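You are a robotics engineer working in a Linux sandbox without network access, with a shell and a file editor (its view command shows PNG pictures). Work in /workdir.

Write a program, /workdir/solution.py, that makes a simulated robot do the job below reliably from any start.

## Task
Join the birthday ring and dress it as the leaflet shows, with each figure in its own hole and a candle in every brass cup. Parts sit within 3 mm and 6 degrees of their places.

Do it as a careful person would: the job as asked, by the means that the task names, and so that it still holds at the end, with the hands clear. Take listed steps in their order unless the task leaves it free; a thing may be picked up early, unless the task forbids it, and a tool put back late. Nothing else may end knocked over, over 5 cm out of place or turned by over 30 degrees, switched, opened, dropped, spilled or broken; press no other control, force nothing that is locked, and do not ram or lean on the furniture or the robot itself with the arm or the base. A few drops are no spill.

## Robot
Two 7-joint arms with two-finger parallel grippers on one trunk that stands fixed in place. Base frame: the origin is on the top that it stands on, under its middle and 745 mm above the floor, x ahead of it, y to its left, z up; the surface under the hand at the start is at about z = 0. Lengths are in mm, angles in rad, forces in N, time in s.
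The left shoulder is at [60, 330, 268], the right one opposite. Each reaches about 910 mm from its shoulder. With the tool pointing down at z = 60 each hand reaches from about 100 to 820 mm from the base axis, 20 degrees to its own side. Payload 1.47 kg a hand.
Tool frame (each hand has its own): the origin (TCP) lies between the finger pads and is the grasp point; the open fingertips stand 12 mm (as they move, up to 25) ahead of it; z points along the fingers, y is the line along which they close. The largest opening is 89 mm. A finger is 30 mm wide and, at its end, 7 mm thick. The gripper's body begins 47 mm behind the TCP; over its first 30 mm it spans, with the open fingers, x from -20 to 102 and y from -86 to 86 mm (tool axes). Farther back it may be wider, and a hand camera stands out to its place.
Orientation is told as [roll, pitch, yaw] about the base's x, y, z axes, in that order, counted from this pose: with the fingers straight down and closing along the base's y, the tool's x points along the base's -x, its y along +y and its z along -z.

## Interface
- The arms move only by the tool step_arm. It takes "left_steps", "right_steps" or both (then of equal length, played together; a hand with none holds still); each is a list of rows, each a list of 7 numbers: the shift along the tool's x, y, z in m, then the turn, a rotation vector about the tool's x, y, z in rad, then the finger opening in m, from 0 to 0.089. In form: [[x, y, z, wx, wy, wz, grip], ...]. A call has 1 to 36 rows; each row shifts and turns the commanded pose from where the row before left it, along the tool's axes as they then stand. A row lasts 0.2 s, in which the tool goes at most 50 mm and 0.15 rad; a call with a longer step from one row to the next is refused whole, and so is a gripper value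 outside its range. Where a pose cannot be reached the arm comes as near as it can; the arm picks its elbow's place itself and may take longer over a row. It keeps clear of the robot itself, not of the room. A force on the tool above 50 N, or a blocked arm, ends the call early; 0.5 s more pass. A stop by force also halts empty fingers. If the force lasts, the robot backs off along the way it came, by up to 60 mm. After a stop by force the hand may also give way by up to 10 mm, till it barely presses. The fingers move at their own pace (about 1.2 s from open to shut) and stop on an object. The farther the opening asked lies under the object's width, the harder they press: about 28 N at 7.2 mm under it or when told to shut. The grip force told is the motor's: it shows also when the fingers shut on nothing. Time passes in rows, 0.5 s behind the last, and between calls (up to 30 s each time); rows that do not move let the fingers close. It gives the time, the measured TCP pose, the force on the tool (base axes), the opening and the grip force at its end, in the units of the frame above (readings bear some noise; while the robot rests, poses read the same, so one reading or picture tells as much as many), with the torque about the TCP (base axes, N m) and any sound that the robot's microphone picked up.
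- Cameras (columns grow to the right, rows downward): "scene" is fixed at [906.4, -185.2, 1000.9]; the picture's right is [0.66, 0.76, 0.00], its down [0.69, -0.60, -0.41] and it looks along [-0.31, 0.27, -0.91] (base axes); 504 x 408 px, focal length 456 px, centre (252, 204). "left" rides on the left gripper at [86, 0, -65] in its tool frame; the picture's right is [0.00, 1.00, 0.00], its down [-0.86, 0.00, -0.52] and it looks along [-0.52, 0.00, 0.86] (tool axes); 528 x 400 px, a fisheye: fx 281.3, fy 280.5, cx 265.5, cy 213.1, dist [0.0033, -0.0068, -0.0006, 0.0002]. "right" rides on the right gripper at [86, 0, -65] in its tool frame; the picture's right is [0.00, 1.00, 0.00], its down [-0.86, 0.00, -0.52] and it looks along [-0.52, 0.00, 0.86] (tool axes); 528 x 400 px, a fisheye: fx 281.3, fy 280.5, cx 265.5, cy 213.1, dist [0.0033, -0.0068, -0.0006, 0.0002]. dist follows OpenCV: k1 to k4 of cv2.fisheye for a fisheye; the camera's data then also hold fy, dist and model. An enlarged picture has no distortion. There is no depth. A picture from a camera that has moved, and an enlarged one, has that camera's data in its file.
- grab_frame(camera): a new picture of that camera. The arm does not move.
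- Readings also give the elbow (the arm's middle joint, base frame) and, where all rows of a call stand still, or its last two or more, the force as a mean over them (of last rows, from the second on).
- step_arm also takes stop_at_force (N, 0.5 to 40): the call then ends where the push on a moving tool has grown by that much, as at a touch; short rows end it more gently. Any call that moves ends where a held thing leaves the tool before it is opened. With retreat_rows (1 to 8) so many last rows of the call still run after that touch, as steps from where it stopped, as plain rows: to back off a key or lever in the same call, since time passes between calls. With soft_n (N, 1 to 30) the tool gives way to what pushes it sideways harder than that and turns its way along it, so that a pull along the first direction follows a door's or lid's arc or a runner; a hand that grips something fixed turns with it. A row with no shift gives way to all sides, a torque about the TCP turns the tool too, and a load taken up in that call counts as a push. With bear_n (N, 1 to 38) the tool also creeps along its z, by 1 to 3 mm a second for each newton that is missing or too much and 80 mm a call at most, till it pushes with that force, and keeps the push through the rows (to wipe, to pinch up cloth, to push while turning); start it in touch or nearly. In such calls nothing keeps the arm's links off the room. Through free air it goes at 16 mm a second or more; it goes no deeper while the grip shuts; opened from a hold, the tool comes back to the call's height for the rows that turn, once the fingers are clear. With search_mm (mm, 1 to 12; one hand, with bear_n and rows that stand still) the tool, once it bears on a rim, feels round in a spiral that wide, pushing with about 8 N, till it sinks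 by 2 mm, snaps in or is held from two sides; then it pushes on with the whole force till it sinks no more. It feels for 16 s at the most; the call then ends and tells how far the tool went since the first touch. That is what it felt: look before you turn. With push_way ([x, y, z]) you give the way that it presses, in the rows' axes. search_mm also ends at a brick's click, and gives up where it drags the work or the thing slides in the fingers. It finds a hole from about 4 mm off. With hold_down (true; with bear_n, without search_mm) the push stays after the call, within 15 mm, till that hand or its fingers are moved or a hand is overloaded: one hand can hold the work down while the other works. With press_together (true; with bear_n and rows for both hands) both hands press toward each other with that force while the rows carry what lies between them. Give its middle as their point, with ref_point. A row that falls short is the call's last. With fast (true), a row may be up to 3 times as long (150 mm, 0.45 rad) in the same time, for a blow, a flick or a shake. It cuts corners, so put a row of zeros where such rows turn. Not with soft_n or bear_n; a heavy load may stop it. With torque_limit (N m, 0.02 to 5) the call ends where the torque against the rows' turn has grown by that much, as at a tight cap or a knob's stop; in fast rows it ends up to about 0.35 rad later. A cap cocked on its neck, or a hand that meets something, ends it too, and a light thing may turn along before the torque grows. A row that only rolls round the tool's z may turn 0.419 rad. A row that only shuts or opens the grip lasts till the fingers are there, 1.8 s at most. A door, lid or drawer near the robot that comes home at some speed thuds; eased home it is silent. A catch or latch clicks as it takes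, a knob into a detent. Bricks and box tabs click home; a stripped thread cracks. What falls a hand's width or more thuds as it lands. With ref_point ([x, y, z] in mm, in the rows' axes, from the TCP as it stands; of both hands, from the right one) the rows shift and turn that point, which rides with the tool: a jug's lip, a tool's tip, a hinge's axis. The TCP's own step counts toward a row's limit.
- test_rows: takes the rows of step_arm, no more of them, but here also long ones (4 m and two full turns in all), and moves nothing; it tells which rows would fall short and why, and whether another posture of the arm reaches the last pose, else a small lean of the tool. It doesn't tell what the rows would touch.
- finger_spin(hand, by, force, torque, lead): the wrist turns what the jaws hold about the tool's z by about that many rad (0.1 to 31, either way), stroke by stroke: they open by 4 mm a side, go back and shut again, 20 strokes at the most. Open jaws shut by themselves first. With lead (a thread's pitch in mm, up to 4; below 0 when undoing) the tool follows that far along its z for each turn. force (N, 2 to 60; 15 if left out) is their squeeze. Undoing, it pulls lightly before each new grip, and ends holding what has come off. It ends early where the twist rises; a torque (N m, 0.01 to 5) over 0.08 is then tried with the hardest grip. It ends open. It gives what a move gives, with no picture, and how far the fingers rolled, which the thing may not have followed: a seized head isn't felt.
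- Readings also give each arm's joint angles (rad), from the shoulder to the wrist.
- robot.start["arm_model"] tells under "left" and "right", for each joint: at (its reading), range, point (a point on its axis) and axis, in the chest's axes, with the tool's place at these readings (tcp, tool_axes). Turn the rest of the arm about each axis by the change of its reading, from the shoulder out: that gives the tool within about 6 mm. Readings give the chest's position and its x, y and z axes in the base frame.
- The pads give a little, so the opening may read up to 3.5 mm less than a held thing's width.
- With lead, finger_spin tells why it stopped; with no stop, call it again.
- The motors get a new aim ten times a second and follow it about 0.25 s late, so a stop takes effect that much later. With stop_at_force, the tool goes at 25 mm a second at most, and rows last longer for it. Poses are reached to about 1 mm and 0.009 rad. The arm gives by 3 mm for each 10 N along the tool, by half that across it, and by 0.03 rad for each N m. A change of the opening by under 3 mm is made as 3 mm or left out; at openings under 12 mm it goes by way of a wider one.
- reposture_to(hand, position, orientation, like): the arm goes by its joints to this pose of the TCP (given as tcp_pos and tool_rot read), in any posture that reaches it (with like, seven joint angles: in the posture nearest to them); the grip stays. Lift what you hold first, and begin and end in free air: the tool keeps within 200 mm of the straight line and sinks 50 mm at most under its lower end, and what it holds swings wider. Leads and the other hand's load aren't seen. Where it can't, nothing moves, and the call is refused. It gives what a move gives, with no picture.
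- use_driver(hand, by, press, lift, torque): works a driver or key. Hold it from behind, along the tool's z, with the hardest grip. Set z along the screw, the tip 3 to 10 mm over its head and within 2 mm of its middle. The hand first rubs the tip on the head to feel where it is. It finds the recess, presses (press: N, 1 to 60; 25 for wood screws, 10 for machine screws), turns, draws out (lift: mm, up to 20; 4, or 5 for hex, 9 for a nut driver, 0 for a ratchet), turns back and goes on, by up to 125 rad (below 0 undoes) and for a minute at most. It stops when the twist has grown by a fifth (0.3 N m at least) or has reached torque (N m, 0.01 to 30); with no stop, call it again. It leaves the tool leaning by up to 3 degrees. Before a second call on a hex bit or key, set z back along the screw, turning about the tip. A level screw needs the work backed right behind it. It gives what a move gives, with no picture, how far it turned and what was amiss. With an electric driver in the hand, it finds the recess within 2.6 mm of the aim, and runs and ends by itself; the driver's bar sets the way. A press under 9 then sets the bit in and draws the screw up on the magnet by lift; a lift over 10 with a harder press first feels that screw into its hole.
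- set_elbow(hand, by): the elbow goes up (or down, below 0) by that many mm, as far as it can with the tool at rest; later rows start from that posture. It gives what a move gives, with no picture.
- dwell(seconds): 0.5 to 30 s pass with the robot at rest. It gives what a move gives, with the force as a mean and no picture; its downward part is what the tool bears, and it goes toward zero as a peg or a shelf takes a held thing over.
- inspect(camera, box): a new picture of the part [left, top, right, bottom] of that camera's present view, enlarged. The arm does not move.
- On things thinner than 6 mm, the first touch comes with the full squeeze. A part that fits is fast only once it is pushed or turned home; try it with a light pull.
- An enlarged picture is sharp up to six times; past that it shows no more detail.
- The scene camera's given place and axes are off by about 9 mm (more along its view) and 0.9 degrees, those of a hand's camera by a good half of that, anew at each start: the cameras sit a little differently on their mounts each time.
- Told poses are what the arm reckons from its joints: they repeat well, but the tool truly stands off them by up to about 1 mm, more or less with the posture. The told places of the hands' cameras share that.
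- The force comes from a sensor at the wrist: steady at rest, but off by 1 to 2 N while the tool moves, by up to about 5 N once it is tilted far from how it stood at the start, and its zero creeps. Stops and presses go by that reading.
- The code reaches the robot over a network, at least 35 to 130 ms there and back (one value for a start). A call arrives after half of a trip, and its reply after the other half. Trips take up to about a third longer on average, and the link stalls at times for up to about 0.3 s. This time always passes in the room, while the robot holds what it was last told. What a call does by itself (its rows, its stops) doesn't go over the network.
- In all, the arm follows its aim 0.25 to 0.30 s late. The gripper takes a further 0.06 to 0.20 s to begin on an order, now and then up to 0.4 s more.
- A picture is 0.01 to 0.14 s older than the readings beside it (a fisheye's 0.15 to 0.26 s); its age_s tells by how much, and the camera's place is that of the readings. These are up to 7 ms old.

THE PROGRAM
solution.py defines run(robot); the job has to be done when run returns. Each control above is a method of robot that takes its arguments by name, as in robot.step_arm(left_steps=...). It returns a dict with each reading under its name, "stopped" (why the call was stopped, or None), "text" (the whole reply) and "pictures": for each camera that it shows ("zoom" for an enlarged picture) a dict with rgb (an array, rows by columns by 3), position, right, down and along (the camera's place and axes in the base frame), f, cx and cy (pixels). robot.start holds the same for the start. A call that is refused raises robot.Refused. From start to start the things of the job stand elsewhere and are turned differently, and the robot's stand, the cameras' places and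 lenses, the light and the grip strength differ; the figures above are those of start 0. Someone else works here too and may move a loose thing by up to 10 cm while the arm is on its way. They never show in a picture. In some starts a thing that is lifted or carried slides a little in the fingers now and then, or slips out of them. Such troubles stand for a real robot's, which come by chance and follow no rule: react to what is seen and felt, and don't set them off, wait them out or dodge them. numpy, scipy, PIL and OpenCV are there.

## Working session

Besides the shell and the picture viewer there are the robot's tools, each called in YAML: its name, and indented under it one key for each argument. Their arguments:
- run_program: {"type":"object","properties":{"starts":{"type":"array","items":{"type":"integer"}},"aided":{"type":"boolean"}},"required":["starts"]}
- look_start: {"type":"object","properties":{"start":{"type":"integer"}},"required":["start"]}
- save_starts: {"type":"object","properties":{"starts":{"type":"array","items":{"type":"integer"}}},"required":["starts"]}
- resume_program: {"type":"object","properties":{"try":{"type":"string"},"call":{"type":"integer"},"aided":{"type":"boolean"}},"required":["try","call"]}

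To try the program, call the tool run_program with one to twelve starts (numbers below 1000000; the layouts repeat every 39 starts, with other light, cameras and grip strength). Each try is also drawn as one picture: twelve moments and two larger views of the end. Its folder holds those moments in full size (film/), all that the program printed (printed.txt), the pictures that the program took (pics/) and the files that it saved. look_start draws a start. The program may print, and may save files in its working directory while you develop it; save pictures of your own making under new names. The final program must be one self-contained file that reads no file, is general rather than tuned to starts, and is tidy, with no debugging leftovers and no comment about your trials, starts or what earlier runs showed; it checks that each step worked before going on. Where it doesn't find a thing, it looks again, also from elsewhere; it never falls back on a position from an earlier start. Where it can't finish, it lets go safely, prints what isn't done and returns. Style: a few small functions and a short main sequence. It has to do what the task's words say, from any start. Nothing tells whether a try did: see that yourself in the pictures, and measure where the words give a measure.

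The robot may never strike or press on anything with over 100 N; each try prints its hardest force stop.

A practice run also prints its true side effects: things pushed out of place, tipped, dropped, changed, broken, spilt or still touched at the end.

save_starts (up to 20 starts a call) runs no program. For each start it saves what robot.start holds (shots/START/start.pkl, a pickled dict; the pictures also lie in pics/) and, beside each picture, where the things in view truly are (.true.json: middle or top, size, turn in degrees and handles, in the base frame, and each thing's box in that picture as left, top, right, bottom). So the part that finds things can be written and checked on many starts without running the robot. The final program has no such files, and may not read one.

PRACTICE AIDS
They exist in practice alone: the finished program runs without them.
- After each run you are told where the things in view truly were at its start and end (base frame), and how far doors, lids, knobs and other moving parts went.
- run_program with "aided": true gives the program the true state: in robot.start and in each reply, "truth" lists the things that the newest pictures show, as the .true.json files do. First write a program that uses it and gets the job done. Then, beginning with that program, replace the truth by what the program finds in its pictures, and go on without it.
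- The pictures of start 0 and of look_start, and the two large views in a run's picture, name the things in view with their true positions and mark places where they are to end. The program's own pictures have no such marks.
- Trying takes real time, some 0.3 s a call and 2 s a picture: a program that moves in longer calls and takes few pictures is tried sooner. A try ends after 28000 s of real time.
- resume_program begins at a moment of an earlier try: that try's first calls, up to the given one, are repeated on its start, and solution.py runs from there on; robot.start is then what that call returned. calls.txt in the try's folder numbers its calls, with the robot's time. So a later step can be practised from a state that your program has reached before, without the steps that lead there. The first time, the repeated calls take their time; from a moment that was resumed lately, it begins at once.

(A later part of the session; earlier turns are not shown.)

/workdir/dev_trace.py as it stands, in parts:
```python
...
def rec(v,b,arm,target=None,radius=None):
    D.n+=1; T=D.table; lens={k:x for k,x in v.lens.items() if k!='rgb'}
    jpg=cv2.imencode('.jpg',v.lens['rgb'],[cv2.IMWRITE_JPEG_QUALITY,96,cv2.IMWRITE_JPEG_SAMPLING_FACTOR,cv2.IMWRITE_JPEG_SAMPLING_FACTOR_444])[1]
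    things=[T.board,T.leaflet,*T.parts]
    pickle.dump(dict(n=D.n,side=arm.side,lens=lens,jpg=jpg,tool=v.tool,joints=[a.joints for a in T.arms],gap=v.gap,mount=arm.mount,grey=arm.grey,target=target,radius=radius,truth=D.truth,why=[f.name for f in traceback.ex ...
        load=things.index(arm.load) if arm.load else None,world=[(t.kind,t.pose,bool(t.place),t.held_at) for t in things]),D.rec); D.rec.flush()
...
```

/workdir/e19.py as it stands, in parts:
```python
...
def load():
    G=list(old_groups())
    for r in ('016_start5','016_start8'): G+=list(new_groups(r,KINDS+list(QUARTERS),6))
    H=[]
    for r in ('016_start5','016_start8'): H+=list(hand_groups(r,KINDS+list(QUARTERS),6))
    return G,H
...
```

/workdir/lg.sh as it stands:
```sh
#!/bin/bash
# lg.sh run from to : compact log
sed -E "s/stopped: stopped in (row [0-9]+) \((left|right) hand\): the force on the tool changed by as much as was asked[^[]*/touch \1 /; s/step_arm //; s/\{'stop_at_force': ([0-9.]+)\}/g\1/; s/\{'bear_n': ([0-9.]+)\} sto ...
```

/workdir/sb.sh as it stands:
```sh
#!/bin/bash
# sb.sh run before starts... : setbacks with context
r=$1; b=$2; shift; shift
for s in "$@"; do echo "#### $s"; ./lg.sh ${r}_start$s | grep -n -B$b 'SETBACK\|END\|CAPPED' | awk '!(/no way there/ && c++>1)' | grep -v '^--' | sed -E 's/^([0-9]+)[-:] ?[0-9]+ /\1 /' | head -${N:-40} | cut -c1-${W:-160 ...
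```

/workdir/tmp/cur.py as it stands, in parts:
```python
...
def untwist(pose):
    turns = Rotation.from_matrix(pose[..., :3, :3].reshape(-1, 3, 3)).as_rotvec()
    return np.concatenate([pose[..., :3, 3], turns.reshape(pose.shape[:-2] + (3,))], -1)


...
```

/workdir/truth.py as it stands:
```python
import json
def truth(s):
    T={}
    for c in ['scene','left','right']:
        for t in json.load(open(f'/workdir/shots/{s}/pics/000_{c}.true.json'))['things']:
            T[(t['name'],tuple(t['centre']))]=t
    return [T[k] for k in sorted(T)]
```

```bash
cd /workdir && cat src/f_work.py
```

```text
# ------------------------------------------------------------------ handling

Plan = namedtuple("Plan", "cost arm tool held_at width goals", defaults=[np.inf] + [None] * 5)
PLAY, HOVER, EASY = 12, 32, 7


@lru_cache(None)
def grips(shape):
    """The ways to hold a shape: how much each is disliked, the shape's pose in the tool frame and its width."""
    choices = (grid(range(-150, 151, 10), (-12, -8, 0, 8, 12), (3, 5, 8, 12)) if shape.is_round
               else grid(range(-20, 21, 10), [0], (4, 7)))
    ways = []
    for (hold, width, dislike), (lean, aside, depth) in product(shape.holds, choices):
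        held_at = inv(hold @ turn(y=lean) @ DOWN @ shift(aside, 0, depth - fingertip(width)))
        x, y, z = apply(held_at, shape.corners).T
        if not ((abs(y) > width / 2 + 1.5) & (abs(x) < 17) & (z < fingertip(width) + 2)).any():
            ways.append((dislike + (aside / 10) ** 2 + 5 / depth, held_at, width))
    return ways


def pinches(part):
    """Ways to pinch a part from above just as it lies, told like grips, and the pose in which to set it down."""
    pose, ways = likenesses(part.shape, part.pose)[0], []
    points = apply(pose, np.r_[part.shape.corners, part.shape.cloud])
    for spot, (yaw, lean, depth) in zip(rng.choice(points, 600), rng.uniform([0, -25, 1], [360, 25, 7], (600, 3))):
        tips = shift(*spot[:2], part.middle[2] - depth) @ turn(z=yaw) @ turn(y=lean) @ DOWN
        x, y, z = apply(inv(tips), points).T
        between = y[(abs(x) < 17) & (z < 2)]
        if len(between) > 10 and (width := np.ptp(between)) < 60:
            tips = tips @ shift(y=between.min() + width / 2)
            dislike = (width + norm(tips[:3, 3] - part.middle)) / 10 + 3 / depth
            ways.append((dislike, shift(z=fingertip(width)) @ inv(tips) @ pose, width))
    return ways, turn(z=-heading(pose)) @ shift(*-part.middle[:2], 2 - points[:, 2].min()) @ pose


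def likenesses(shape, pose):
    """All the poses in which a shape looks as it does in this one."""
    if not shape.is_round:
        return pose[None]
    if tilt(pose) > .5:
        pose = shift(*pose[:3, 3]) @ turn(z=np.degrees(np.arctan2(pose[1, 2], pose[0, 2]))) @ turn(y=tilt(pose))
    return pose @ turn(z=np.arange(0, 360, 15))


def awkwardness(tools):
    """A cost for leaning the hand; its fingers have to close along a fairly level line."""
    lean, slant = tilt(tools @ DOWN), abs(tools[:, 2, 1])
    return np.where((lean < 72) & (slant < .45), (lean / 35) ** 2 + lean / 60 + 3 * slant, np.inf)


def crowding(tools, width, heights, least):
    """The awkwardness of each tool pose, with a cost for coming near anything; `least` is the margin it must keep."""
    costs = awkwardness(tools)
    for margin, price in ((least, np.inf), (1, 6), (2.5, 2), (5, .8), (9, .4)):
        able = np.flatnonzero(costs < np.inf)
        points = np.vstack([hand_points(int(width + play), margin) for play in (0, PLAY)])
        costs[able[heights.clearance(apply(tools[able], points)) < 0]] += price
    return costs


def best_plan(table, part, holds, goals, limit=np.inf):
    """The best way under a cost limit for one arm to take the part by one of the holds and set it into one of the goals."""
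    heights, starts = table.heights(part), likenesses(part.shape, part.pose)
    least = 1 if table.setbacks < 3 else -1
    ways = [(dislike + rng.uniform(0, .2 + table.setbacks / 2), held_at, width, starts @ inv(held_at), goals @ inv(held_at))
            for dislike, held_at, width in holds]
    bounds = [dislike + awkwardness(takes).min() + awkwardness(puts).min(initial=np.inf)
              for dislike, _, _, takes, puts in ways]
    best = Plan(limit)
    for i in np.argsort(bounds):
        dislike, held_at, width, takes, puts = ways[i]
        if bounds[i] + .5 >= best.cost:
            break
        take_costs = crowding(takes, width, heights, least)
        if dislike + take_costs.min() >= best.cost:
            continue
        put_costs = crowding(puts, width, heights, least)
        for arm in table.arms:
            if dislike + take_costs.min() + put_costs.min() + .3 < best.cost:
                cost, tool = easiest(arm, takes, take_costs, heights)
                cost += dislike + (easiest(arm, puts, put_costs, heights)[0] if cost < np.inf else 0)
                best = Plan(cost, arm, tool, held_at, width, goals) if cost < best.cost else best
    return best


def raised(tool, height):
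    """The tool pose drawn up, in the plane between the fingers."""
    up = unit(UP - tool[2, 1] * tool[:3, 1])
    return shift(*up * height / up[2]) @ tool


def take(table, part, plan):
    """Hover over the part, make sure of it, grip it and lift it."""
    arm, tool, shape = plan.arm, plan.tool, part.shape
    arm.grip = round(plan.width + PLAY)
    fingertips = apply(tool, hand_points(arm.grip, 0))[:, 2].min()
    height = part.points[:, 2].max() + 15 - fingertips
    table.go(arm, raised(tool, height))
    sights = table.sights([snap(arm, part.middle, shape.radius + 25)], part)
    pose, support = fit(sights, part.pose, centred(shape, part.pose), [.3, .3, .03, 1e-4, 1e-4, .003])
    if quality(sights, pose, support) < GOOD or norm(centred(shape, pose) - centred(shape, part.pose)) > 4:
        raise Setback(f"the {part.kind} is not where it was")
    tool = pose @ inv(part.pose) @ tool
    arm.move([raised(tool, height)])
    if arm.move([tool], pace=5, stop_at_force=5):
        if norm((arm.pose - tool)[:3, 3]) > 3:
            raise Setback(f"the hand met something on its way to the {part.kind}")
        arm.move([raised(arm.pose, 1)])
    arm.set_grip(0)
    if abs(arm.read("finger_gap") - plan.width) > 4:
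        raise Setback(f"the fingers did not shut on the {part.kind}")
    arm.load, part.held_at, part.pose = part, plan.held_at, None
    arm.move([raised(arm.pose, HOVER)], pace=12)


def see_load(arm):
    """Find how the part lies in the fingers.

    One picture tells little about distance, so the part is taken to have slid
    along the line of sight, or to have swivelled, only if that fits clearly better.
    """
    part, middle = arm.load, centred(arm.load.shape, arm.load.held_at)
    view = snap(arm, (arm.pose @ middle)[:3, 3], part.shape.radius + 12)
    sights, as_taken = [Sight(view, part, [])], view.tool @ part.held_at
    pads = view.tool @ shift(z=fingertip(view.gap) - 7)
    along_sight = pads @ twist(swing(UP, unit((middle - CAMERA)[:3, 3])))
    pose, support = fit(sights, as_taken, along_sight, [1, .3, .1, .01, .006, .01], (3, 2, 1.3, .8, .5))
    for swivel, slide in [(0, 0), *product((0, -12, 12, -30, 30, -50, 50), (-2, 4, 10))]:
        guess = shift(z=-slide) @ pads @ turn(y=swivel) @ inv(pads) @ as_taken
        slid = fit(sights, guess, pads, [2, .3, 2, .01, .1, .02], (6, 4, 3, 2, 1.3, .8, .5))
        if slid[1] > max(support + .1, .5 * bool(slide)):
            pose, support = slid
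        if support > .55:
            break
    if support < .2:
        raise Setback(f"the {part.kind} has shifted in the fingers")
    part.held_at = inv(view.tool) @ pose


def best_tool(table, arm, goals, strain=.1):
    """The best tool pose that brings the load into one of the goals."""
    heights, tools = table.heights(), goals @ inv(arm.load.held_at)
    tool = easiest(arm, tools, crowding(tools, arm.read("finger_gap"), heights, least=-1), heights, strain)[1]
    if tool is None:
        raise Setback(f"there is no way to set the {arm.load.kind} down")
    return tool


def line_up(table, arm, place):
    """Hover over the place till the load and the ring, seen together, are in line; gives the pose to go down to."""
    for looks in range(5):
        tool = best_tool(table, arm, likenesses(arm.load.shape, table.goal(place)), strain=.1 + 10 * looks)
        off = norm(untwist(inv(arm.pose) @ shift(z=HOVER) @ tool).reshape(2, 3), axis=1)
        if looks and (off < [3, .05]).all():
            return tool
        table.go(arm, shift(z=HOVER) @ tool)
        see_load(arm)
        table.follow_ring([snap(arm, (table.goal(place) @ shift(z=20))[:3, 3], 110)])
    raise Setback(f"the {arm.load.kind} does not come into line with its place")


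def let_go(arm):
    part, arm.load = arm.load, None
    part.pose = arm.pose @ part.held_at
    arm.set_grip(arm.read("finger_gap") + PLAY - 1)
    arm.move([raised(arm.pose, HOVER)], pace=12)


def press_home(arm, tool):
    """Go down to the tool pose, giving way where a rim pushes the load aside; tells whether it got there."""
    arm.move([shift(z=HOVER) @ tool])
    free_force, aside = arm.read("force"), np.zeros(3)
    arm.move([shift(z=-1) @ tool], pace=2, stop_at_force=4)
    for _ in range(4):
        if (arm.pose - tool)[2, 3] < 1.5:
            break
        rows = [[*step, 0, 0, 0, 0] for step in [(aside @ arm.pose[:3, :3] / 1000).tolist()] + [[0, 0, 0]] * 7]
        arm.step(rows, bear_n=7, push_way=(-arm.pose[2, :3]).tolist())
        push = arm.read("force") - free_force
        aside = unit(push * [1, 1, 0]) * .8 * (norm(push[:2]) > 1.5)
        if push[2] > 4 and not aside.any():
            break
    return (arm.pose - tool)[2, 3] < 3


def insert(table, arm, place):
    """Put the load into its place. If it catches, line it up anew and try a little nearer and farther."""
    part = arm.load
    for nearer in (0, 0, 2, -2):
        tool = line_up(table, arm, place)
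        to_camera = unit(((tool @ CAMERA) - table.goal(place))[:3, 3] * [1, 1, 0])
        if press_home(arm, shift(*nearer * to_camera) @ tool):
            let_go(arm)
            part.pose, part.place = table.goal(place), place
            return table.check_ring()
        arm.move([shift(z=HOVER) @ tool], pace=8)
    raise Setback(f"the {part.kind} does not go into its place")


def set_down(table, arm, berths):
    """Lower the load onto a free spot till it touches."""
    tool = best_tool(table, arm, berths)
    table.go(arm, shift(z=HOVER / 2) @ tool)
    goal = tool @ arm.load.held_at
    see_load(arm)
    tool = best_tool(table, arm, goal[None])
    arm.move([shift(z=HOVER / 2) @ tool])
    arm.move([shift(z=-5) @ tool], pace=2, stop_at_force=3)
    let_go(arm)


def move_aside(table, part, limit):
    """Move a part to a free spot, upright unless that is much harder; tells whether there was a way under the limit."""
    best = Plan(limit)
    options = [(grips(part.shape), rest, 11 * (tilt(rest) > 1)) for rest in part.shape.rests]
    if table.setbacks:
        options.append((*pinches(part), 25))
    for holds, rest, penalty in options:
        plan = best_plan(table, part, holds, table.berths(part, rest, part.middle), best.cost - penalty)
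        best = plan if plan.arm else best
    if best.arm:
        part.detours += 1
        take(table, part, best)
        set_down(table, best.arm, best.goals)
    return bool(best.arm)


def in_the_way(table, part):
    """The loose parts that lie on this one or on the ring's site, the uppermost first."""
    def covers(other):
        points = apply(part.pose, part.shape.cloud)
        return other.middle[2] > part.middle[2] and (Heights([other]).under(points) > points[:, 2]).mean() > .05

    return sorted((other for other in table.loose(part)
                   if covers(other) or norm((other.points - table.centre())[:, :2], axis=1).min() < SITE),
                  key=lambda other: -other.middle[2])


def advance(table, place):
    """Fill the place, or else do one move that makes way for that."""
    goal = table.goal(place)
    part = min((part for part in table.loose() if part.kind == place.kind), default=None,
               key=lambda part: norm(part.middle - goal[:3, 3]))
    if not part or not table.locate(part):
        raise Setback(f"a {place.kind} is missing")
    if part.place:
        return
    movers, plan = in_the_way(table, part), Plan()
    if not movers:
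        plan = best_plan(table, part, grips(part.shape), likenesses(part.shape, goal))
    if not movers and plan.cost > EASY:
        gaps = {other: min(norm(other.middle - spot) for spot in (part.middle, goal[:3, 3])) for other in table.loose()}
        movers = sorted((other for other in gaps if other is part or not plan.arm and gaps[other] < 150 - 40 * other.detours),
                        key=lambda other: (other.detours - 2 * (tilt(other.pose) > 20), gaps[other]))
    for mover in movers:
        if mover is not part and not table.locate(mover):
            raise Setback(f"a {mover.kind} is missing")
        if mover.place or move_aside(table, mover, plan.cost - 1 - 4 * mover.detours):
            return
    if not plan.arm:
        raise Setback(f"there is no way to take the {part.kind}")
    take(table, part, plan)
    insert(table, plan.arm, place)
    table.setbacks = 0


def free_hands(table):
    """Set down whatever a hand still holds and draw the hands back."""
    for arm in table.arms:
        if arm.load:
            put_away(table, arm)
        if arm.grip == 0:
            arm.set_grip(arm.read("finger_gap") + PLAY)
        if arm.pose[2, 3] < 150:
            arm.move([raised(arm.pose, 60)], pace=12)
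    table.rest(*table.arms)


def put_away(table, arm):
    """Lower a load that cannot be used till it touches, over a free spot if there is a way to one."""
    part = arm.load
    with suppress(Setback):
        berths = np.concatenate([table.berths(part, rest, arm.pose[:3, 3]) for rest in part.shape.rests])
        table.go(arm, shift(z=HOVER) @ best_tool(table, arm, berths))
    if arm.load:
        arm.load = None
        arm.move([shift(z=-150) @ arm.pose], pace=3, stop_at_force=3)


# ------------------------------------------------------------------- the job

def run(robot):
    table, in_order = Table(robot), False
    for _ in range(80):
        try:
            if not in_order:
                free_hands(table) if table.calibrated else table.calibrate()
                table.survey()
                table.check_ring()
                in_order = True
            if not table.unfilled():
                break
            advance(table, table.unfilled()[0])
        except (Setback, robot.Refused) as setback:
            print(f"Setback: {setback}.")
            in_order, table.setbacks = False, table.setbacks + 1
            if table.setbacks > 8:
                break
    free_hands(table)
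    for place in table.unfilled():
        print(f"Not done: the {place.kind} at the {place.quarter} quarter.")
```

```bash
cd /workdir && cat dev_trace.py && cat rp.py && cat sv.py && cat edit.py && cat build.sh
```

```text
import pickle, time, traceback, builtins
class Cap(Exception): pass
class D: setbacks=0; best=0; t=0; n=0; table=None; q=0; sup=0; truth=[]; calls=0; depth=0
def r(x,k=1): return np.round(x,k).tolist()
def log(*a): print(f"{D.t:6.0f} c{D.calls} v{D.n}",*a,file=D.log)
def desc(p): return None if p is None else f"{r(p[:3,3])} t{tilt(p):.0f} h{heading(p):.1f}"
def vs(t,pose=None):
    pose=t.pose if pose is None else pose
    key={'cup':'candle cup','candle':'birthday candle'}.get(t.kind,t.kind)
    c=[x for x in D.truth if key in x['name']]
    if not c or pose is None: return ''
    mid=apply(pose,t.shape.middle[None])[0]; x=min(c,key=lambda x:norm(mid-x['centre']))
    return f"[err {r(mid-x['centre'])} true tilt {x['tilt']}]"
class Spy:
    def __init__(s,rb): s.rb=rb; s.start=rb.start; s.Refused=rb.Refused
    def __getattr__(s,n):
        def f(**k):
            D.calls+=1
            if D.calls>1400 or D.setbacks>6: raise Cap()
            o=getattr(s.rb,n)(**k); D.t=o.get('time',D.t); D.truth=o.get('truth') or D.truth
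            if o.get('stopped') or 'bear_n' in k or 'hud' in o.get('text',''):
                side='left' if 'left_steps' in k else 'right'
                log('  ',n,{a:b for a,b in k.items() if a in('bear_n','stop_at_force')},'stopped:',o.get('stopped'),o.get(side+'_tcp_pos'),o.get(side+'_force'),o.get(side+'_finger_gap'),o.get('sound',''))
            return o
        return f
def safe(f,*a,**k):
    try: return f(*a,**k) if f else None
    except Exception as e: log('shim error',repr(e))
def wrap(owner,name,after=None,before=None):
    g=globals(); f=getattr(owner,name) if owner else g[name]
    def w(*a,**k):
        b=safe(before,*a,**k); t0=time.process_time()
        try: o=f(*a,**k)
        except Setback as e:
            if not hasattr(e,'seen'): e.seen=1; D.setbacks+=1; log('!! SETBACK in',name,e,f'q={D.q:.2f}')
            raise
        D.dt=time.process_time()-t0
        safe(after,o,b,*a,**k)
        return o
    setattr(owner,name,w) if owner else g.__setitem__(name,w)
def rec(v,b,arm,target=None,radius=None):
    D.n+=1; T=D.table; lens={k:x for k,x in v.lens.items() if k!='rgb'}
    jpg=cv2.imencode('.jpg',v.lens['rgb'],[cv2.IMWRITE_JPEG_QUALITY,96,cv2.IMWRITE_JPEG_SAMPLING_FACTOR,cv2.IMWRITE_JPEG_SAMPLING_FACTOR_444])[1]
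    things=[T.board,T.leaflet,*T.parts]
    pickle.dump(dict(n=D.n,side=arm.side,lens=lens,jpg=jpg,tool=v.tool,joints=[a.joints for a in T.arms],gap=v.gap,mount=arm.mount,grey=arm.grey,target=target,radius=radius,truth=D.truth,why=[f.name for f in traceback.extract_stack()],
        load=things.index(arm.load) if arm.load else None,world=[(t.kind,t.pose,bool(t.place),t.held_at) for t in things]),D.rec); D.rec.flush()
def delta(a,b,frame): return r(untwist(inv(frame)@b@inv(a)@frame)*[1,1,1,57.3,57.3,57.3])
wrap(None,'snap',rec)
wrap(None,'quality',lambda o,b,s,p,sup:(setattr(D,'q',o),setattr(D,'sup',sup),setattr(D,'pose',p)))
wrap(None,'surest',lambda o,b,f:setattr(D,'q',o[1]))
wrap(None,'fit',lambda o,b,*a,**k:setattr(D,'best',max(D.best,o[1])))
wrap(None,'refine',lambda o,b,*a:setattr(D,'ref',o))
wrap(Table,'__init__',lambda o,b,T,rb:setattr(D,'table',T))
wrap(Table,'calibrate',lambda o,b,T:log('calibrated',desc(T.green.pose),vs(T.green),[r(untwist(a.mount)*[1,1,1,57,57,57]) for a in T.arms]))
wrap(Table,'find',lambda o,b,T,p,v:log('  find',p.kind,desc(p.pose),vs(p)) if T.surveyed or p.pose is None or tilt(p.pose)>10 else None)
Table.surveyed=False
wrap(Table,'survey',lambda o,b,T:(setattr(T,'surveyed',True),log('survey',f'{D.dt:.0f}s board',desc(T.board.pose),'leaflet',desc(T.leaflet.pose))))
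wrap(Table,'locate',lambda o,b,T,p:log('  locate',p.kind,desc(p.pose),f'q={D.q:.2f}',vs(p)))
wrap(Table,'follow_ring',lambda o,b,T,v:log('  ring',len(v),delta(b,T.green.pose,shift(*T.centre())),f'q={D.q:.2f}'),lambda T,v:T.green.pose)
wrap(Table,'fills',lambda o,b,T,p,pose,pl:log('  fills',o,p.kind,pl.quarter,r(apply(inv(T.goal(pl))@pose,p.shape.middle[None])[0]-p.shape.middle),f't{tilt(pose):.0f} h{heading(inv(T.goal(pl))@pose)*(not p.shape.is_round):.1f} q={D.q:.2f}',vs(p,pose)) if p.place and not o or o and (p is D.last or not p.place) else None)
wrap(None,'press_home',lambda o,b,a,t:log('  pressed',o,r((a.pose-t)[:3,3])))
wrap(Arm,'rest',lambda o,b,a,h:log('  rest failed',a.side,r(a.read('joint angles'),2)) if norm((a.pose-a.home)[:3,3])>30 else None)
wrap(Table,'check_ring'); wrap(Table,'look'); wrap(Arm,'travel'); wrap(Arm,'step')
wrap(Arm,'move',lambda o,b,a,w,**k:log('   fell short',a.side,r(untwist(inv(a.pose)@w[-1]),2),r(a.read('joint angles'),2)) if o=='it fell short' else None)
wrap(None,'advance',None,lambda T,p:log('== advance',p.kind,p.quarter))
def planned(o,b,T,p,s,g,limit=np.inf):
    if not o.arm: return log('  no plan',p.kind,len(g),f'limit {limit:.0f} {D.dt:.0f}s')
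    h=o.held_at
    log('  plan',p.kind,len(g),o.arm.side,f'cost {o.cost:.1f} lean {tilt(o.tool@DOWN):.0f} phi {np.degrees(np.arctan2(h[0,2],-h[2,2])):.0f} w{o.width:.1f} d{(inv(h)@shift(z=fingertip(o.width)))[:3,3].round()} {D.dt:.0f}s')
wrap(None,'best_plan',planned)
wrap(None,'take',lambda o,b,T,p,pl:(setattr(D,'last',p),log('  took',p.kind,delta(b,D.pose,centred(p.shape,b)),f'q={D.q:.2f} gap',pl.arm.read('finger_gap'))),lambda T,p,pl:p.pose)
wrap(None,'see_load',lambda o,b,a:log('  load',delta(b,a.load.held_at,shift(z=15)),f's={D.best:.2f} gap',a.read('finger_gap'),vs(a.load,a.pose@a.load.held_at)),lambda a:(setattr(D,'best',0),a.load.held_at)[1])
wrap(None,'line_up',lambda o,b,T,a,p:log('  lined up',r(o[:3,3]),f'lean {tilt(o@DOWN):.0f}',r(a.read('joint angles'))))
for n in ('insert','set_down','best_tool','move_aside','put_away'): wrap(None,n,None,(lambda n:lambda *a,**k:log('  ',n) if n not in('insert','best_tool') else None)(n))
_run=run
def run(robot):
    D.log=open('log.txt','w',buffering=1); D.rec=open('rec.pkl','wb'); D.last=None; cv2.setNumThreads(1)
    try: _run(Spy(robot))
    except Cap: log('CAPPED')
    except Exception: log('CRASH',traceback.format_exc())
    log('END',f'cpu {time.process_time():.0f}s')
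"""replay helpers for rec.pkl"""
from off import *
def records(run):
    f=open(f'runs/{run}/rec.pkl','rb');R={}
    try:
        while 1: d=pickle.load(f);R[d['n']]=d
    except EOFError: return R
ST=pickle.load(open('shots/0/start.pkl','rb'))
class NoBot: start=ST
def build(d):
    """view, things, load"""
    a=FakeArm(NoBot,d['side']);a.pose=d['tool'];a.gap=d['gap'];a.mount=d['mount'];a.grey=d['grey'];W=[]
    for k,p,pl,h in d['world']: t=Thing(k);t.pose=p;t.place=pl;t.held_at=h;W.append(t)
    a.load=W[d['load']] if d['load'] is not None else None
    v=View(dict(d['lens'],rgb=cv2.imdecode(d['jpg'],1)),a);v.W=W;v.d=d
    return v
def known(v,*wo): return [t for t in v.W if t.pose is not None and t not in wo]
def draw(v,pairs,k=1):
    im=cv2.resize(v.lens['rgb'],None,fx=k,fy=k,interpolation=cv2.INTER_CUBIC)
    for t,pose,others,col in pairs:
        P,N,*_=Sight(v,t,others).outline(pose,max(1.,t.shape.radius/100)) if 1 else 0
        if len(P)==0: continue
        for u in (v.pixels(P)+.5)*k-.5: cv2.circle(im,(int(u[0]*16),int(u[1]*16)),10,col,-1,shift=4)
    return im
MAG=(255,0,255);CY=(0,255,255)
def show(run,ns,cols=3,scale=1,k=1):
    R=records(run);ims=[]
    for n in ns:
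        v=build(R[n]);pairs=[(t,t.pose,known(v,t),MAG) for t in known(v) if v.shows(t.middle) or t.shape.radius>60]
        if v.load: pairs.append((v.load,v.tool@v.load.held_at,[],CY))
        im=draw(v,pairs,k);cv2.putText(im,str(n),(5,20),0,.7,(255,255,255),2);ims.append(im)
    sheet(ims,cols,scale=scale)
if __name__=='__main__': show(sys.argv[1],[int(a) for a in sys.argv[2:]])
"""sv.py run start:view ... : draw stored views with the world (magenta) and the load as of the NEXT record (cyan)"""
from rp import *
run=sys.argv[1];C={};ims=[]
for a in sys.argv[2:]:
    s,n=a.split(':');n=int(n);R=C.get(s) or C.setdefault(s,records(f'{run}_start{s}'));v=build(R[n])
    pairs=[(t,t.pose,known(v,t),MAG) for t in known(v) if (v.shows(t.middle) or t.shape.radius>60) and 'see_load' not in R[n]['why']]
    if v.load:
        pairs.append((v.load,v.tool@v.load.held_at,[],(255,255,0)))
        if n+1 in R: pairs.append((v.load,v.tool@R[n+1]['world'][R[n]['load']][3],[],CY))
    im=draw(v,pairs);cv2.putText(im,a,(5,20),0,.7,(255,255,255),2);ims.append(im)
sheet(ims,3 if len(ims)<7 else 4,scale=1 if len(ims)<7 else .75)
def sub(f,*pairs):
    f=f if '.' in f else __import__('glob').glob(f'/workdir/src/{f}_*.py')[0]; s=open(f).read()
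    for a,b in zip(pairs[::2],pairs[1::2]):
        if isinstance(a,tuple):
            i=s.index(a[0]);j=s.index(a[1],i) if a[1] else len(s);s=s[:i]+b+s[j:]
        else:
            assert s.count(a)==1,(f,a,s.count(a));s=s.replace(a,b)
    open(f,'w').write(s)
#!/bin/bash
cd /workdir; cat src/[a-z]_*.py $1 > solution.py
```

```bash
cd /workdir && ./lg.sh 023_start93 1 60
```

```text
 57 c24 v6 !! SETBACK in calibrate the left camera cannot make out the green quarter q=0.69
 103 c43 v12 !! SETBACK in calibrate the left camera cannot make out the green quarter q=0.70
 151 c62 v18 !! SETBACK in calibrate the left camera cannot make out the green quarter q=0.71
 222 c94 v28 calibrated [466.7,-50.4,9.0] t0 h-180.0 [err [0.3,-0.5,0] T0] [[6.1,-5.5,2.1,0.4,-0.1,0.2],[0.7,-0.5,5.0,-0.1,0,0.5]]
 326 c128 v42 find blue [424.8,-355.6,9.6] t14 h9.8 [err [0.1,0,-0.8] T12]
 326 c128 v42 survey 59s board [575.6,-50.9,0] t0 h0.0 leaflet [372.8,-8.4,0] t0 h-7.3
 380 c138 v45 ring 3 [1.1,-0.5,-0.1,0,0,0] q=0.95
 380 c138 v45 == advance yellow green
 399 c147 v48 locate yellow [560.7,-265.4,9.1] t0 h180.0 q=0.94 [err [0.3,-0.5,0.1] T0]
 426 c157 v51 locate red [710.5,-84.0,8.7] t0 h69.1 q=0.95 [err [0.3,0,-0.3] T0]
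 426 c157 v51 move_aside
 426 c157 v51 plan red 80 right cost 1.9 lean 0 phi -0 w44.0 d[-3. 16. 8.] 1s
 426 c157 v51 no plan red 80 limit -23 0s
 440 c164 v52 took red [-0.1,-0.1,0,0,0,0] q=0.96 gap 44.4
 440 c164 v52 set_down
 444 c167 v53 load [-0.5,-0.7,1.0,0,-0.3,-1.1] s=0.76 gap 44.4 [err [1.0,0,0.2] T0]
 448 c169 v53 g3 touch row 10 [669.1,-198.5,40.9] [-0.2,0.2,0.4] 44.4 
 450 c171 v53 == advance yellow green
 475 c181 v56 locate yellow [560.6,-265.3,9.4] t0 h-180.0 q=0.89 [err [0.3,-0.5,0.4] T0]
 475 c181 v56 plan yellow 1 right cost 1.5 lean 0 phi -0 w44.0 d[ -3. -16. 5.] 0s
 486 c188 v57 took yellow [-0.3,0,0,0,0,0] q=0.80 gap 44.4
 491 c191 v58 load [-0.1,-0.2,-0.1,0.2,0.2,-0.2] s=0.68 gap 44.4 [err [0,-0.5,0.4] T0]
 492 c193 v59 ring 1 [0.3,0,0.1,0,0,-0.3] q=0.93
 492 c193 v59 lined up [529.3,-126.7,36.8] lean 0 [0.5,0.4,-0.1,2.1,0.1,0.7,-2.6]
 498 c195 v59 g4 touch row 17 [529.7,-127.4,38.0] [0.1,0.1,0.5] 44.4 
 498 c195 v59 pressed True [0.4,-0.7,1.2]
 517 c206 v62 ring 3 [0.1,-0.9,-0.1,0,0,0.4] q=0.94
 517 c206 v62 fills True yellow green [0.3,0.2,-0.1] t0 h0.2 q=0.95 [err [0.5,-1.0,-0.2] T0]
 517 c206 v62 == advance red yellow
 535 c215 v65 locate red [680.7,-209.5,8.5] t0 h34.3 q=0.92 [err [0.5,-0.2,-0.5] T0]
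 535 c215 v65 plan red 1 right cost 1.5 lean 0 phi -0 w44.0 d[-1. 0. 5.] 0s
 551 c222 v66 took red [0.2,0.4,0,0,0,0] q=0.93 gap 44.8
 555 c225 v67 load [-0.1,-1.1,0,0.2,-0.3,-0.8] s=0.59 gap 44.8 [err [0,-0.6,0.4] T0]
 556 c227 v68 ring 1 [0.1,0,0.2,0,0,0.1] q=0.91
 556 c227 v68 lined up [623.3,-50.8,36.9] lean 0 [0.9,0.8,-0.7,1.5,0.6,1.0,1.7]
 561 c229 v68 g4 touch row 17 [623.2,-50.8,36.8] [0.6,0.3,0.1] 44.8 
 561 c229 v68 pressed True [-0.1,0,-0.1]
 584 c241 v71 ring 3 [-0.1,0.3,0,0,0,-0.4] q=0.89
 584 c241 v71 fills True red yellow [0.6,-0.2,-0.2] t0 h-0.8 q=0.94 [err [0,0,-0.1] T0]
 584 c241 v71 == advance blue red
 601 c250 v74 locate blue [424.8,-355.7,10.1] t13 h10.2 q=0.92 [err [0.3,-0.1,0] T12]
 601 c250 v74 plan blue 1 right cost 3.2 lean 14 phi -10 w44.0 d[-1. 1. 8.] 0s
 612 c257 v75 took blue [-0.2,0.1,0,0,0,0] q=0.94 gap 44.8
 617 c260 v76 load [0.8,-0.4,-0.8,-0.1,-0.1,-0.4] s=0.76 gap 44.8 [err [0.4,0.2,-0.2] T1]
 618 c262 v77 ring 1 [0.5,-0.1,0.2,0,0,0] q=0.91
 618 c262 v77 lined up [549.2,26.7,39.3] lean 10 [0.5,0.8,0.2,1.4,0,1.1,0.6]
 623 c264 v77 pressed True [0,-0.2,-0.5]
 652 c276 v80 ring 3 [-0.7,-0.2,-0.5,0,0,-0.1] q=0.89
 652 c276 v80 fills True blue red [-0.1,-0.2,0.1] t0 h-0.0 q=0.93 [err [0.3,-0.7,-0.1] T0]
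 652 c276 v80 == advance cup green
 686 c288 v83 locate cup [704.9,142.0,9.3] t0 h134.0 q=0.91 [err [-1.1,0,0.5] T0]
 686 c288 v83 plan cup 24 left cost 1.3 lean 0 phi -0 w19.5 d[ 0. 0. 17.] 0s
 698 c295 v84 took cup [0.2,0.1,0,0,0,0] q=0.94 gap 19.6
 702 c298 v85 load [-0.1,-0.5,-0.1,0.2,0,0] s=0.68 gap 19.6 [err [-0.6,-0.6,0.3] T0]
 703 c300 v86 ring 1 [-1.3,-0.1,0.2,0,0,-0.2] q=0.94
 703 c300 v86 lined up [472.0,-21.2,58.9] lean 0 [1.3,0.5,-0.7,1.9,0.4,0.9,1.1]
 709 c302 v86 pressed True [-0.3,0.2,0.1]
 742 c317 v89 ring 3 [1.7,0,-0.1,0,0,0.2] q=0.94
 742 c317 v89 fills True cup green [0.3,-0.1,0] t0 h-0.0 q=0.82 [err [0,0.2,0.1] T0]
 742 c317 v89 == advance cup yellow
```

```bash
cd /workdir && export OMP_NUM_THREADS=1 && cat off.py | head -40; python3 sv.py 023 93:3 93:4 93:5 93:6 93:9 93:10 93:11 93:12
```

```text
"""offline helpers"""
import glob,pickle,types,time,sys,subprocess
src=''.join(open(f).read() for f in sorted(glob.glob('/workdir/src/[a-z]_*.py'))); open('/workdir/tmp/cur.py','w').write(src)
sys.path.insert(0,'/workdir/tmp')
from cur import *
from truth import truth
from known import KNOWN
class FakeArm(Arm):
    pose=None
    def read(s,n): return s.gap
def loadviews(s,pat='runs/01[45]_start%d'):
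    st=pickle.load(open(f'shots/{s}/start.pkl','rb')); r=types.SimpleNamespace(start=st); arms={h:FakeArm(r,h) for h in('left','right')}; V=[]
    for tag,side,pic,tool,gap in pickle.load(open(glob.glob(pat%s)[0]+'/views.pkl','rb')):
        a=arms[side];a.pose=tool;a.gap=gap;v=View(pic,a);v.tag=tag;V.append(v)
    return arms,V
STARTS=[0,1,4,7,13,19,26,27,32,38]
def overlay(v,things,k=1):
    im=cv2.resize(v.lens['rgb'],None,fx=k,fy=k,interpolation=cv2.INTER_CUBIC)
    for t in things:
        if t.pose is None: continue
        P,N,*_=Sight(v,t,[]).outline(t.pose,max(1.,t.shape.radius/100))
        for u in (v.pixels(P)+.5)*k-.5: cv2.circle(im,(int(u[0]*16),int(u[1]*16)),6,(255,0,255),-1,shift=4)
    return im
def sheet(ims,cols,name='tmp/a.png',scale=1):
    h=max(i.shape[0] for i in ims);w=max(i.shape[1] for i in ims);S=np.zeros((h*-(-len(ims)//cols),w*cols,3),np.uint8)
    for k,i in enumerate(ims): S[k//cols*h:k//cols*h+i.shape[0],k%cols*w:k%cols*w+i.shape[1]]=i
    cv2.imwrite(name,cv2.resize(S,None,fx=scale,fy=scale,interpolation=cv2.INTER_AREA)[...,::-1])
```

View /workdir/tmp/a.png

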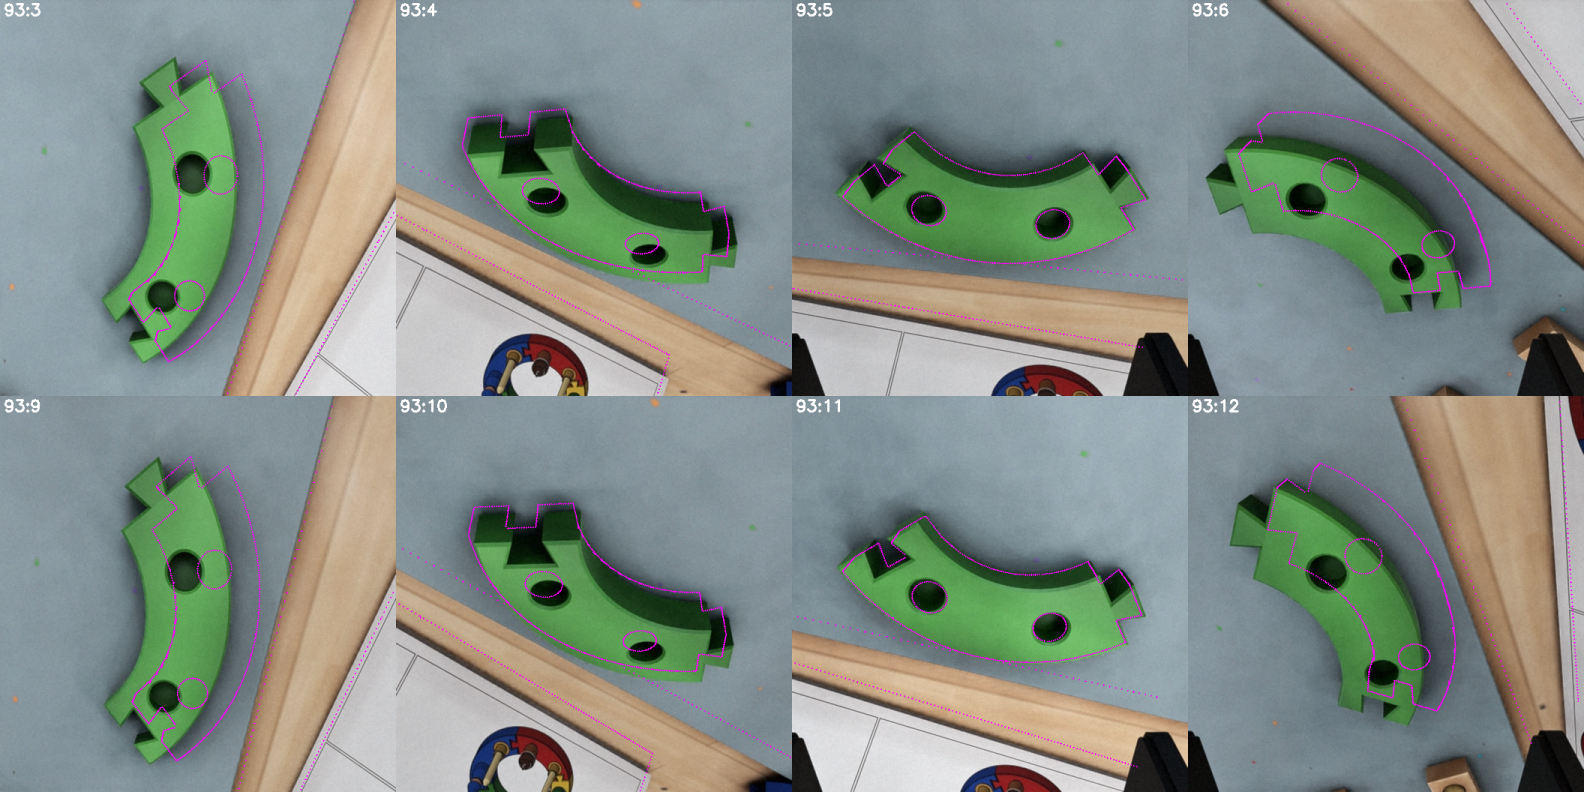

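```bash
cd /workdir && export OMP_NUM_THREADS=1 && ls runs | sed 's/_start.*//' | sort | uniq -c | tr '\n' ' ' && cat > e42.py <<'E'
"""calibration benchmark"""
from rp import *
import os
cases=[]
for run in sorted(os.listdir('runs')):
    if run[:3] not in('020','022','023') or not os.path.exists(f'runs/{run}/rec.pkl'): continue
    f=open(f'runs/{run}/rec.pkl','rb');R=[]
    try:
        while len(R)<40: R.append(pickle.load(f))
    except EOFError: pass
    cal=[d for d in R if 'calibrate' in d['why'] and 'look' in d['why']]
    after=[d for d in R if 'calibrate' not in d['why']]
    if not after: continue
    mounts={d['side']:d['mount'] for d in after}
    for i in range(0,len(cal),4):
        if cal[i]['side'] in mounts: cases.append((run,cal[i:i+4],mounts[cal[i]['side']],after[0]['world'][2][1]))
pickle.dump(cases,open('tmp/calcases.pkl','wb'));print(len(cases))
M=np.array([untwist(c[2])*[1,1,1,57.3,57.3,57.3] for c in cases]);print(M.std(0).round(2),abs(M).max(0).round(2))
E
python3 e42.py
```

```text
      1 002       1 004       4 005       1 006       1 007       1 008       4 009       1 010       1 011       1 012       1 013       2 014       9 015       2 016      12 017       1 018       1 019      12 020      12 021       2 022      12 023 55
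[3.53 3.42 5.98 0.37 0.27 0.28] [ 7.62  6.69 13.37  1.03  0.69  0.63]
```

```bash
cd /workdir && N=22 ./sb.sh 023 14 98 103
```

```text
#### 98
189 c631 v155 pressed False [1.3,-1.3,7.5]
190 c632 v155 fell short left [3.4,-2.13,-4.49,0,0,0] [0.59,0.82,-0.17,1.26,0.7,1.44,-2.27]
191 c635 v156 load [0.2,-0.1,0.1,0,0,0] s=0.59 gap 22.4 [err [-4.2,-4.5,-4.4] T24]
192 c637 v157 ring 1 [0.2,0,-0.5,0,0,-0.1] q=0.89
193 c637 v157 lined up [528.7,-58.2,77.0] lean 37 [0.6,0.8,-0.2,1.3,0.7,1.5,-2.3]
194 c639 v157 g4 touch row 15 [527.5,-59.0,85.3] [1.1,-0.9,-0.9] 22.4 
195 c640 v157 bear7 [527.8,-59.7,85.1] [0.1,0,6.9] 22.4 
196 c640 v157 pressed False [0.9,-0.6,8.1]
197 c644 v158 load [-0.1,0,-0.1,0,0,0] s=0.63 gap 22.4 [err [-5.0,-5.2,-4.9] T23]
198 c646 v159 ring 1 [0.1,-0.5,0.1,0,0,-0.1] q=0.89
199 c646 v159 lined up [528.8,-58.7,77.1] lean 37 [0.6,0.8,-0.1,1.2,0.7,1.5,-2.3]
200 c648 v159 g4 touch row 15 [530.4,-58.2,85.1] [1.7,-0.7,-0.9] 22.4 
201 c649 v159 bear7 [531.5,-58.5,85.0] [0.7,-0.5,5.9] 22.4 
202 c649 v159 pressed False [0.9,-0.7,7.9]
203 c650 v159 !! SETBACK in insert the gnome does not go into its place q=0.89
264 c873 v217 lined up [618.6,-172.9,99.8] lean 0 [0.7,0.5,-0.5,1.7,0.3,1.0,-0.6]
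265 c875 v217 pressed True [0.5,0.2,0.9]
266 c887 v220 ring 3 [0.6,0.1,0,0,0,-0.5] q=0.90
267 c887 v220 fills True candle red [0.6,0.4,0.9] t0 h0.0 q=0.90 [err [0.4,0.1,0.3] T0]
268 c887 v220 == advance candle blue
269 c898 v223 locate candle [470.2,154.8,9.3] t0 h-81.7 q=0.86 [err [0.2,-1.2,-0.2] T0]
270 c898 v223 plan candle 24 left cost 0.7 lean 0 phi -0 w12.0 d[ 0. 0. 44.] 0s
#### 103
196 c674 v167 lined up [463.2,-177.2,102.5] lean 12 [1.1,0.8,-0.2,1.2,-0.1,1.2,-1.2]
197 c676 v167 g4 touch row 13 [462.5,-179.1,113.4] [0.6,0.2,-0.8] 12.8 
198 c677 v167 bear7 [462.8,-179.7,113.2] [-0.6,1.5,6.8] 12.8 
199 c678 v167 bear7 [462.3,-179.9,113.1] [-0.1,1.0,7.2] 12.8 
200 c678 v167 pressed False [0.3,-1.1,10.6]
201 c679 v167 fell short left [-1.22,-1.35,-6.8,0.01,0,0] [1.05,0.77,-0.14,1.22,-0.1,1.22,-1.24]
202 c682 v168 load [0,-0.1,0,0,0,0] s=0.70 gap 12.8 [err [-0.5,0.8,-2.3] T12]
203 c684 v169 ring 1 [-0.1,-0.1,-0.1,0,0,0] q=0.91
204 c684 v169 lined up [463.1,-177.2,102.4] lean 12 [1.1,0.8,-0.1,1.2,-0.1,1.2,-1.2]
205 c686 v169 g4 touch row 13 [464.5,-176.0,114.0] [1.0,0.4,-0.7] 12.8 
206 c687 v169 bear7 [465.1,-177.0,113.8] [-0.6,1.5,6.9] 12.8 
207 c688 v169 bear7 [464.9,-176.9,113.8] [-0.2,0.7,7.4] 12.8 
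208 c688 v169 pressed False [0.6,-1.3,11.4]
209 c689 v169 fell short left [-0.51,-1.81,-7.12,0,-0.01,0] [1.04,0.76,-0.12,1.24,-0.12,1.2,-1.23]
210 c689 v169 !! SETBACK in insert the candle does not go into its place q=0.91
247 c828 v208 pressed True [0,-0.2,-0.1]
248 c843 v211 ring 3 [0.9,-2.1,0.1,0,0,-0.3] q=0.90
249 c843 v211 fills True candle red [-0.4,-0.2,0.8] t0 h0.0 q=0.89 [err [0.8,-0.7,0.3] T0]
250 c843 v211 == advance candle blue
251 c855 v214 locate candle [419.7,207.1,9.3] t0 h-79.0 q=0.91 [err [-0.3,1.1,-0.2] T0]
252 c855 v214 plan candle 24 left cost 0.7 lean 0 phi -0 w12.0 d[ 0. 0. 44.] 0s
253 c862 v215 took candle [0,0,0,0,0,0] q=0.89 gap 12.8
```

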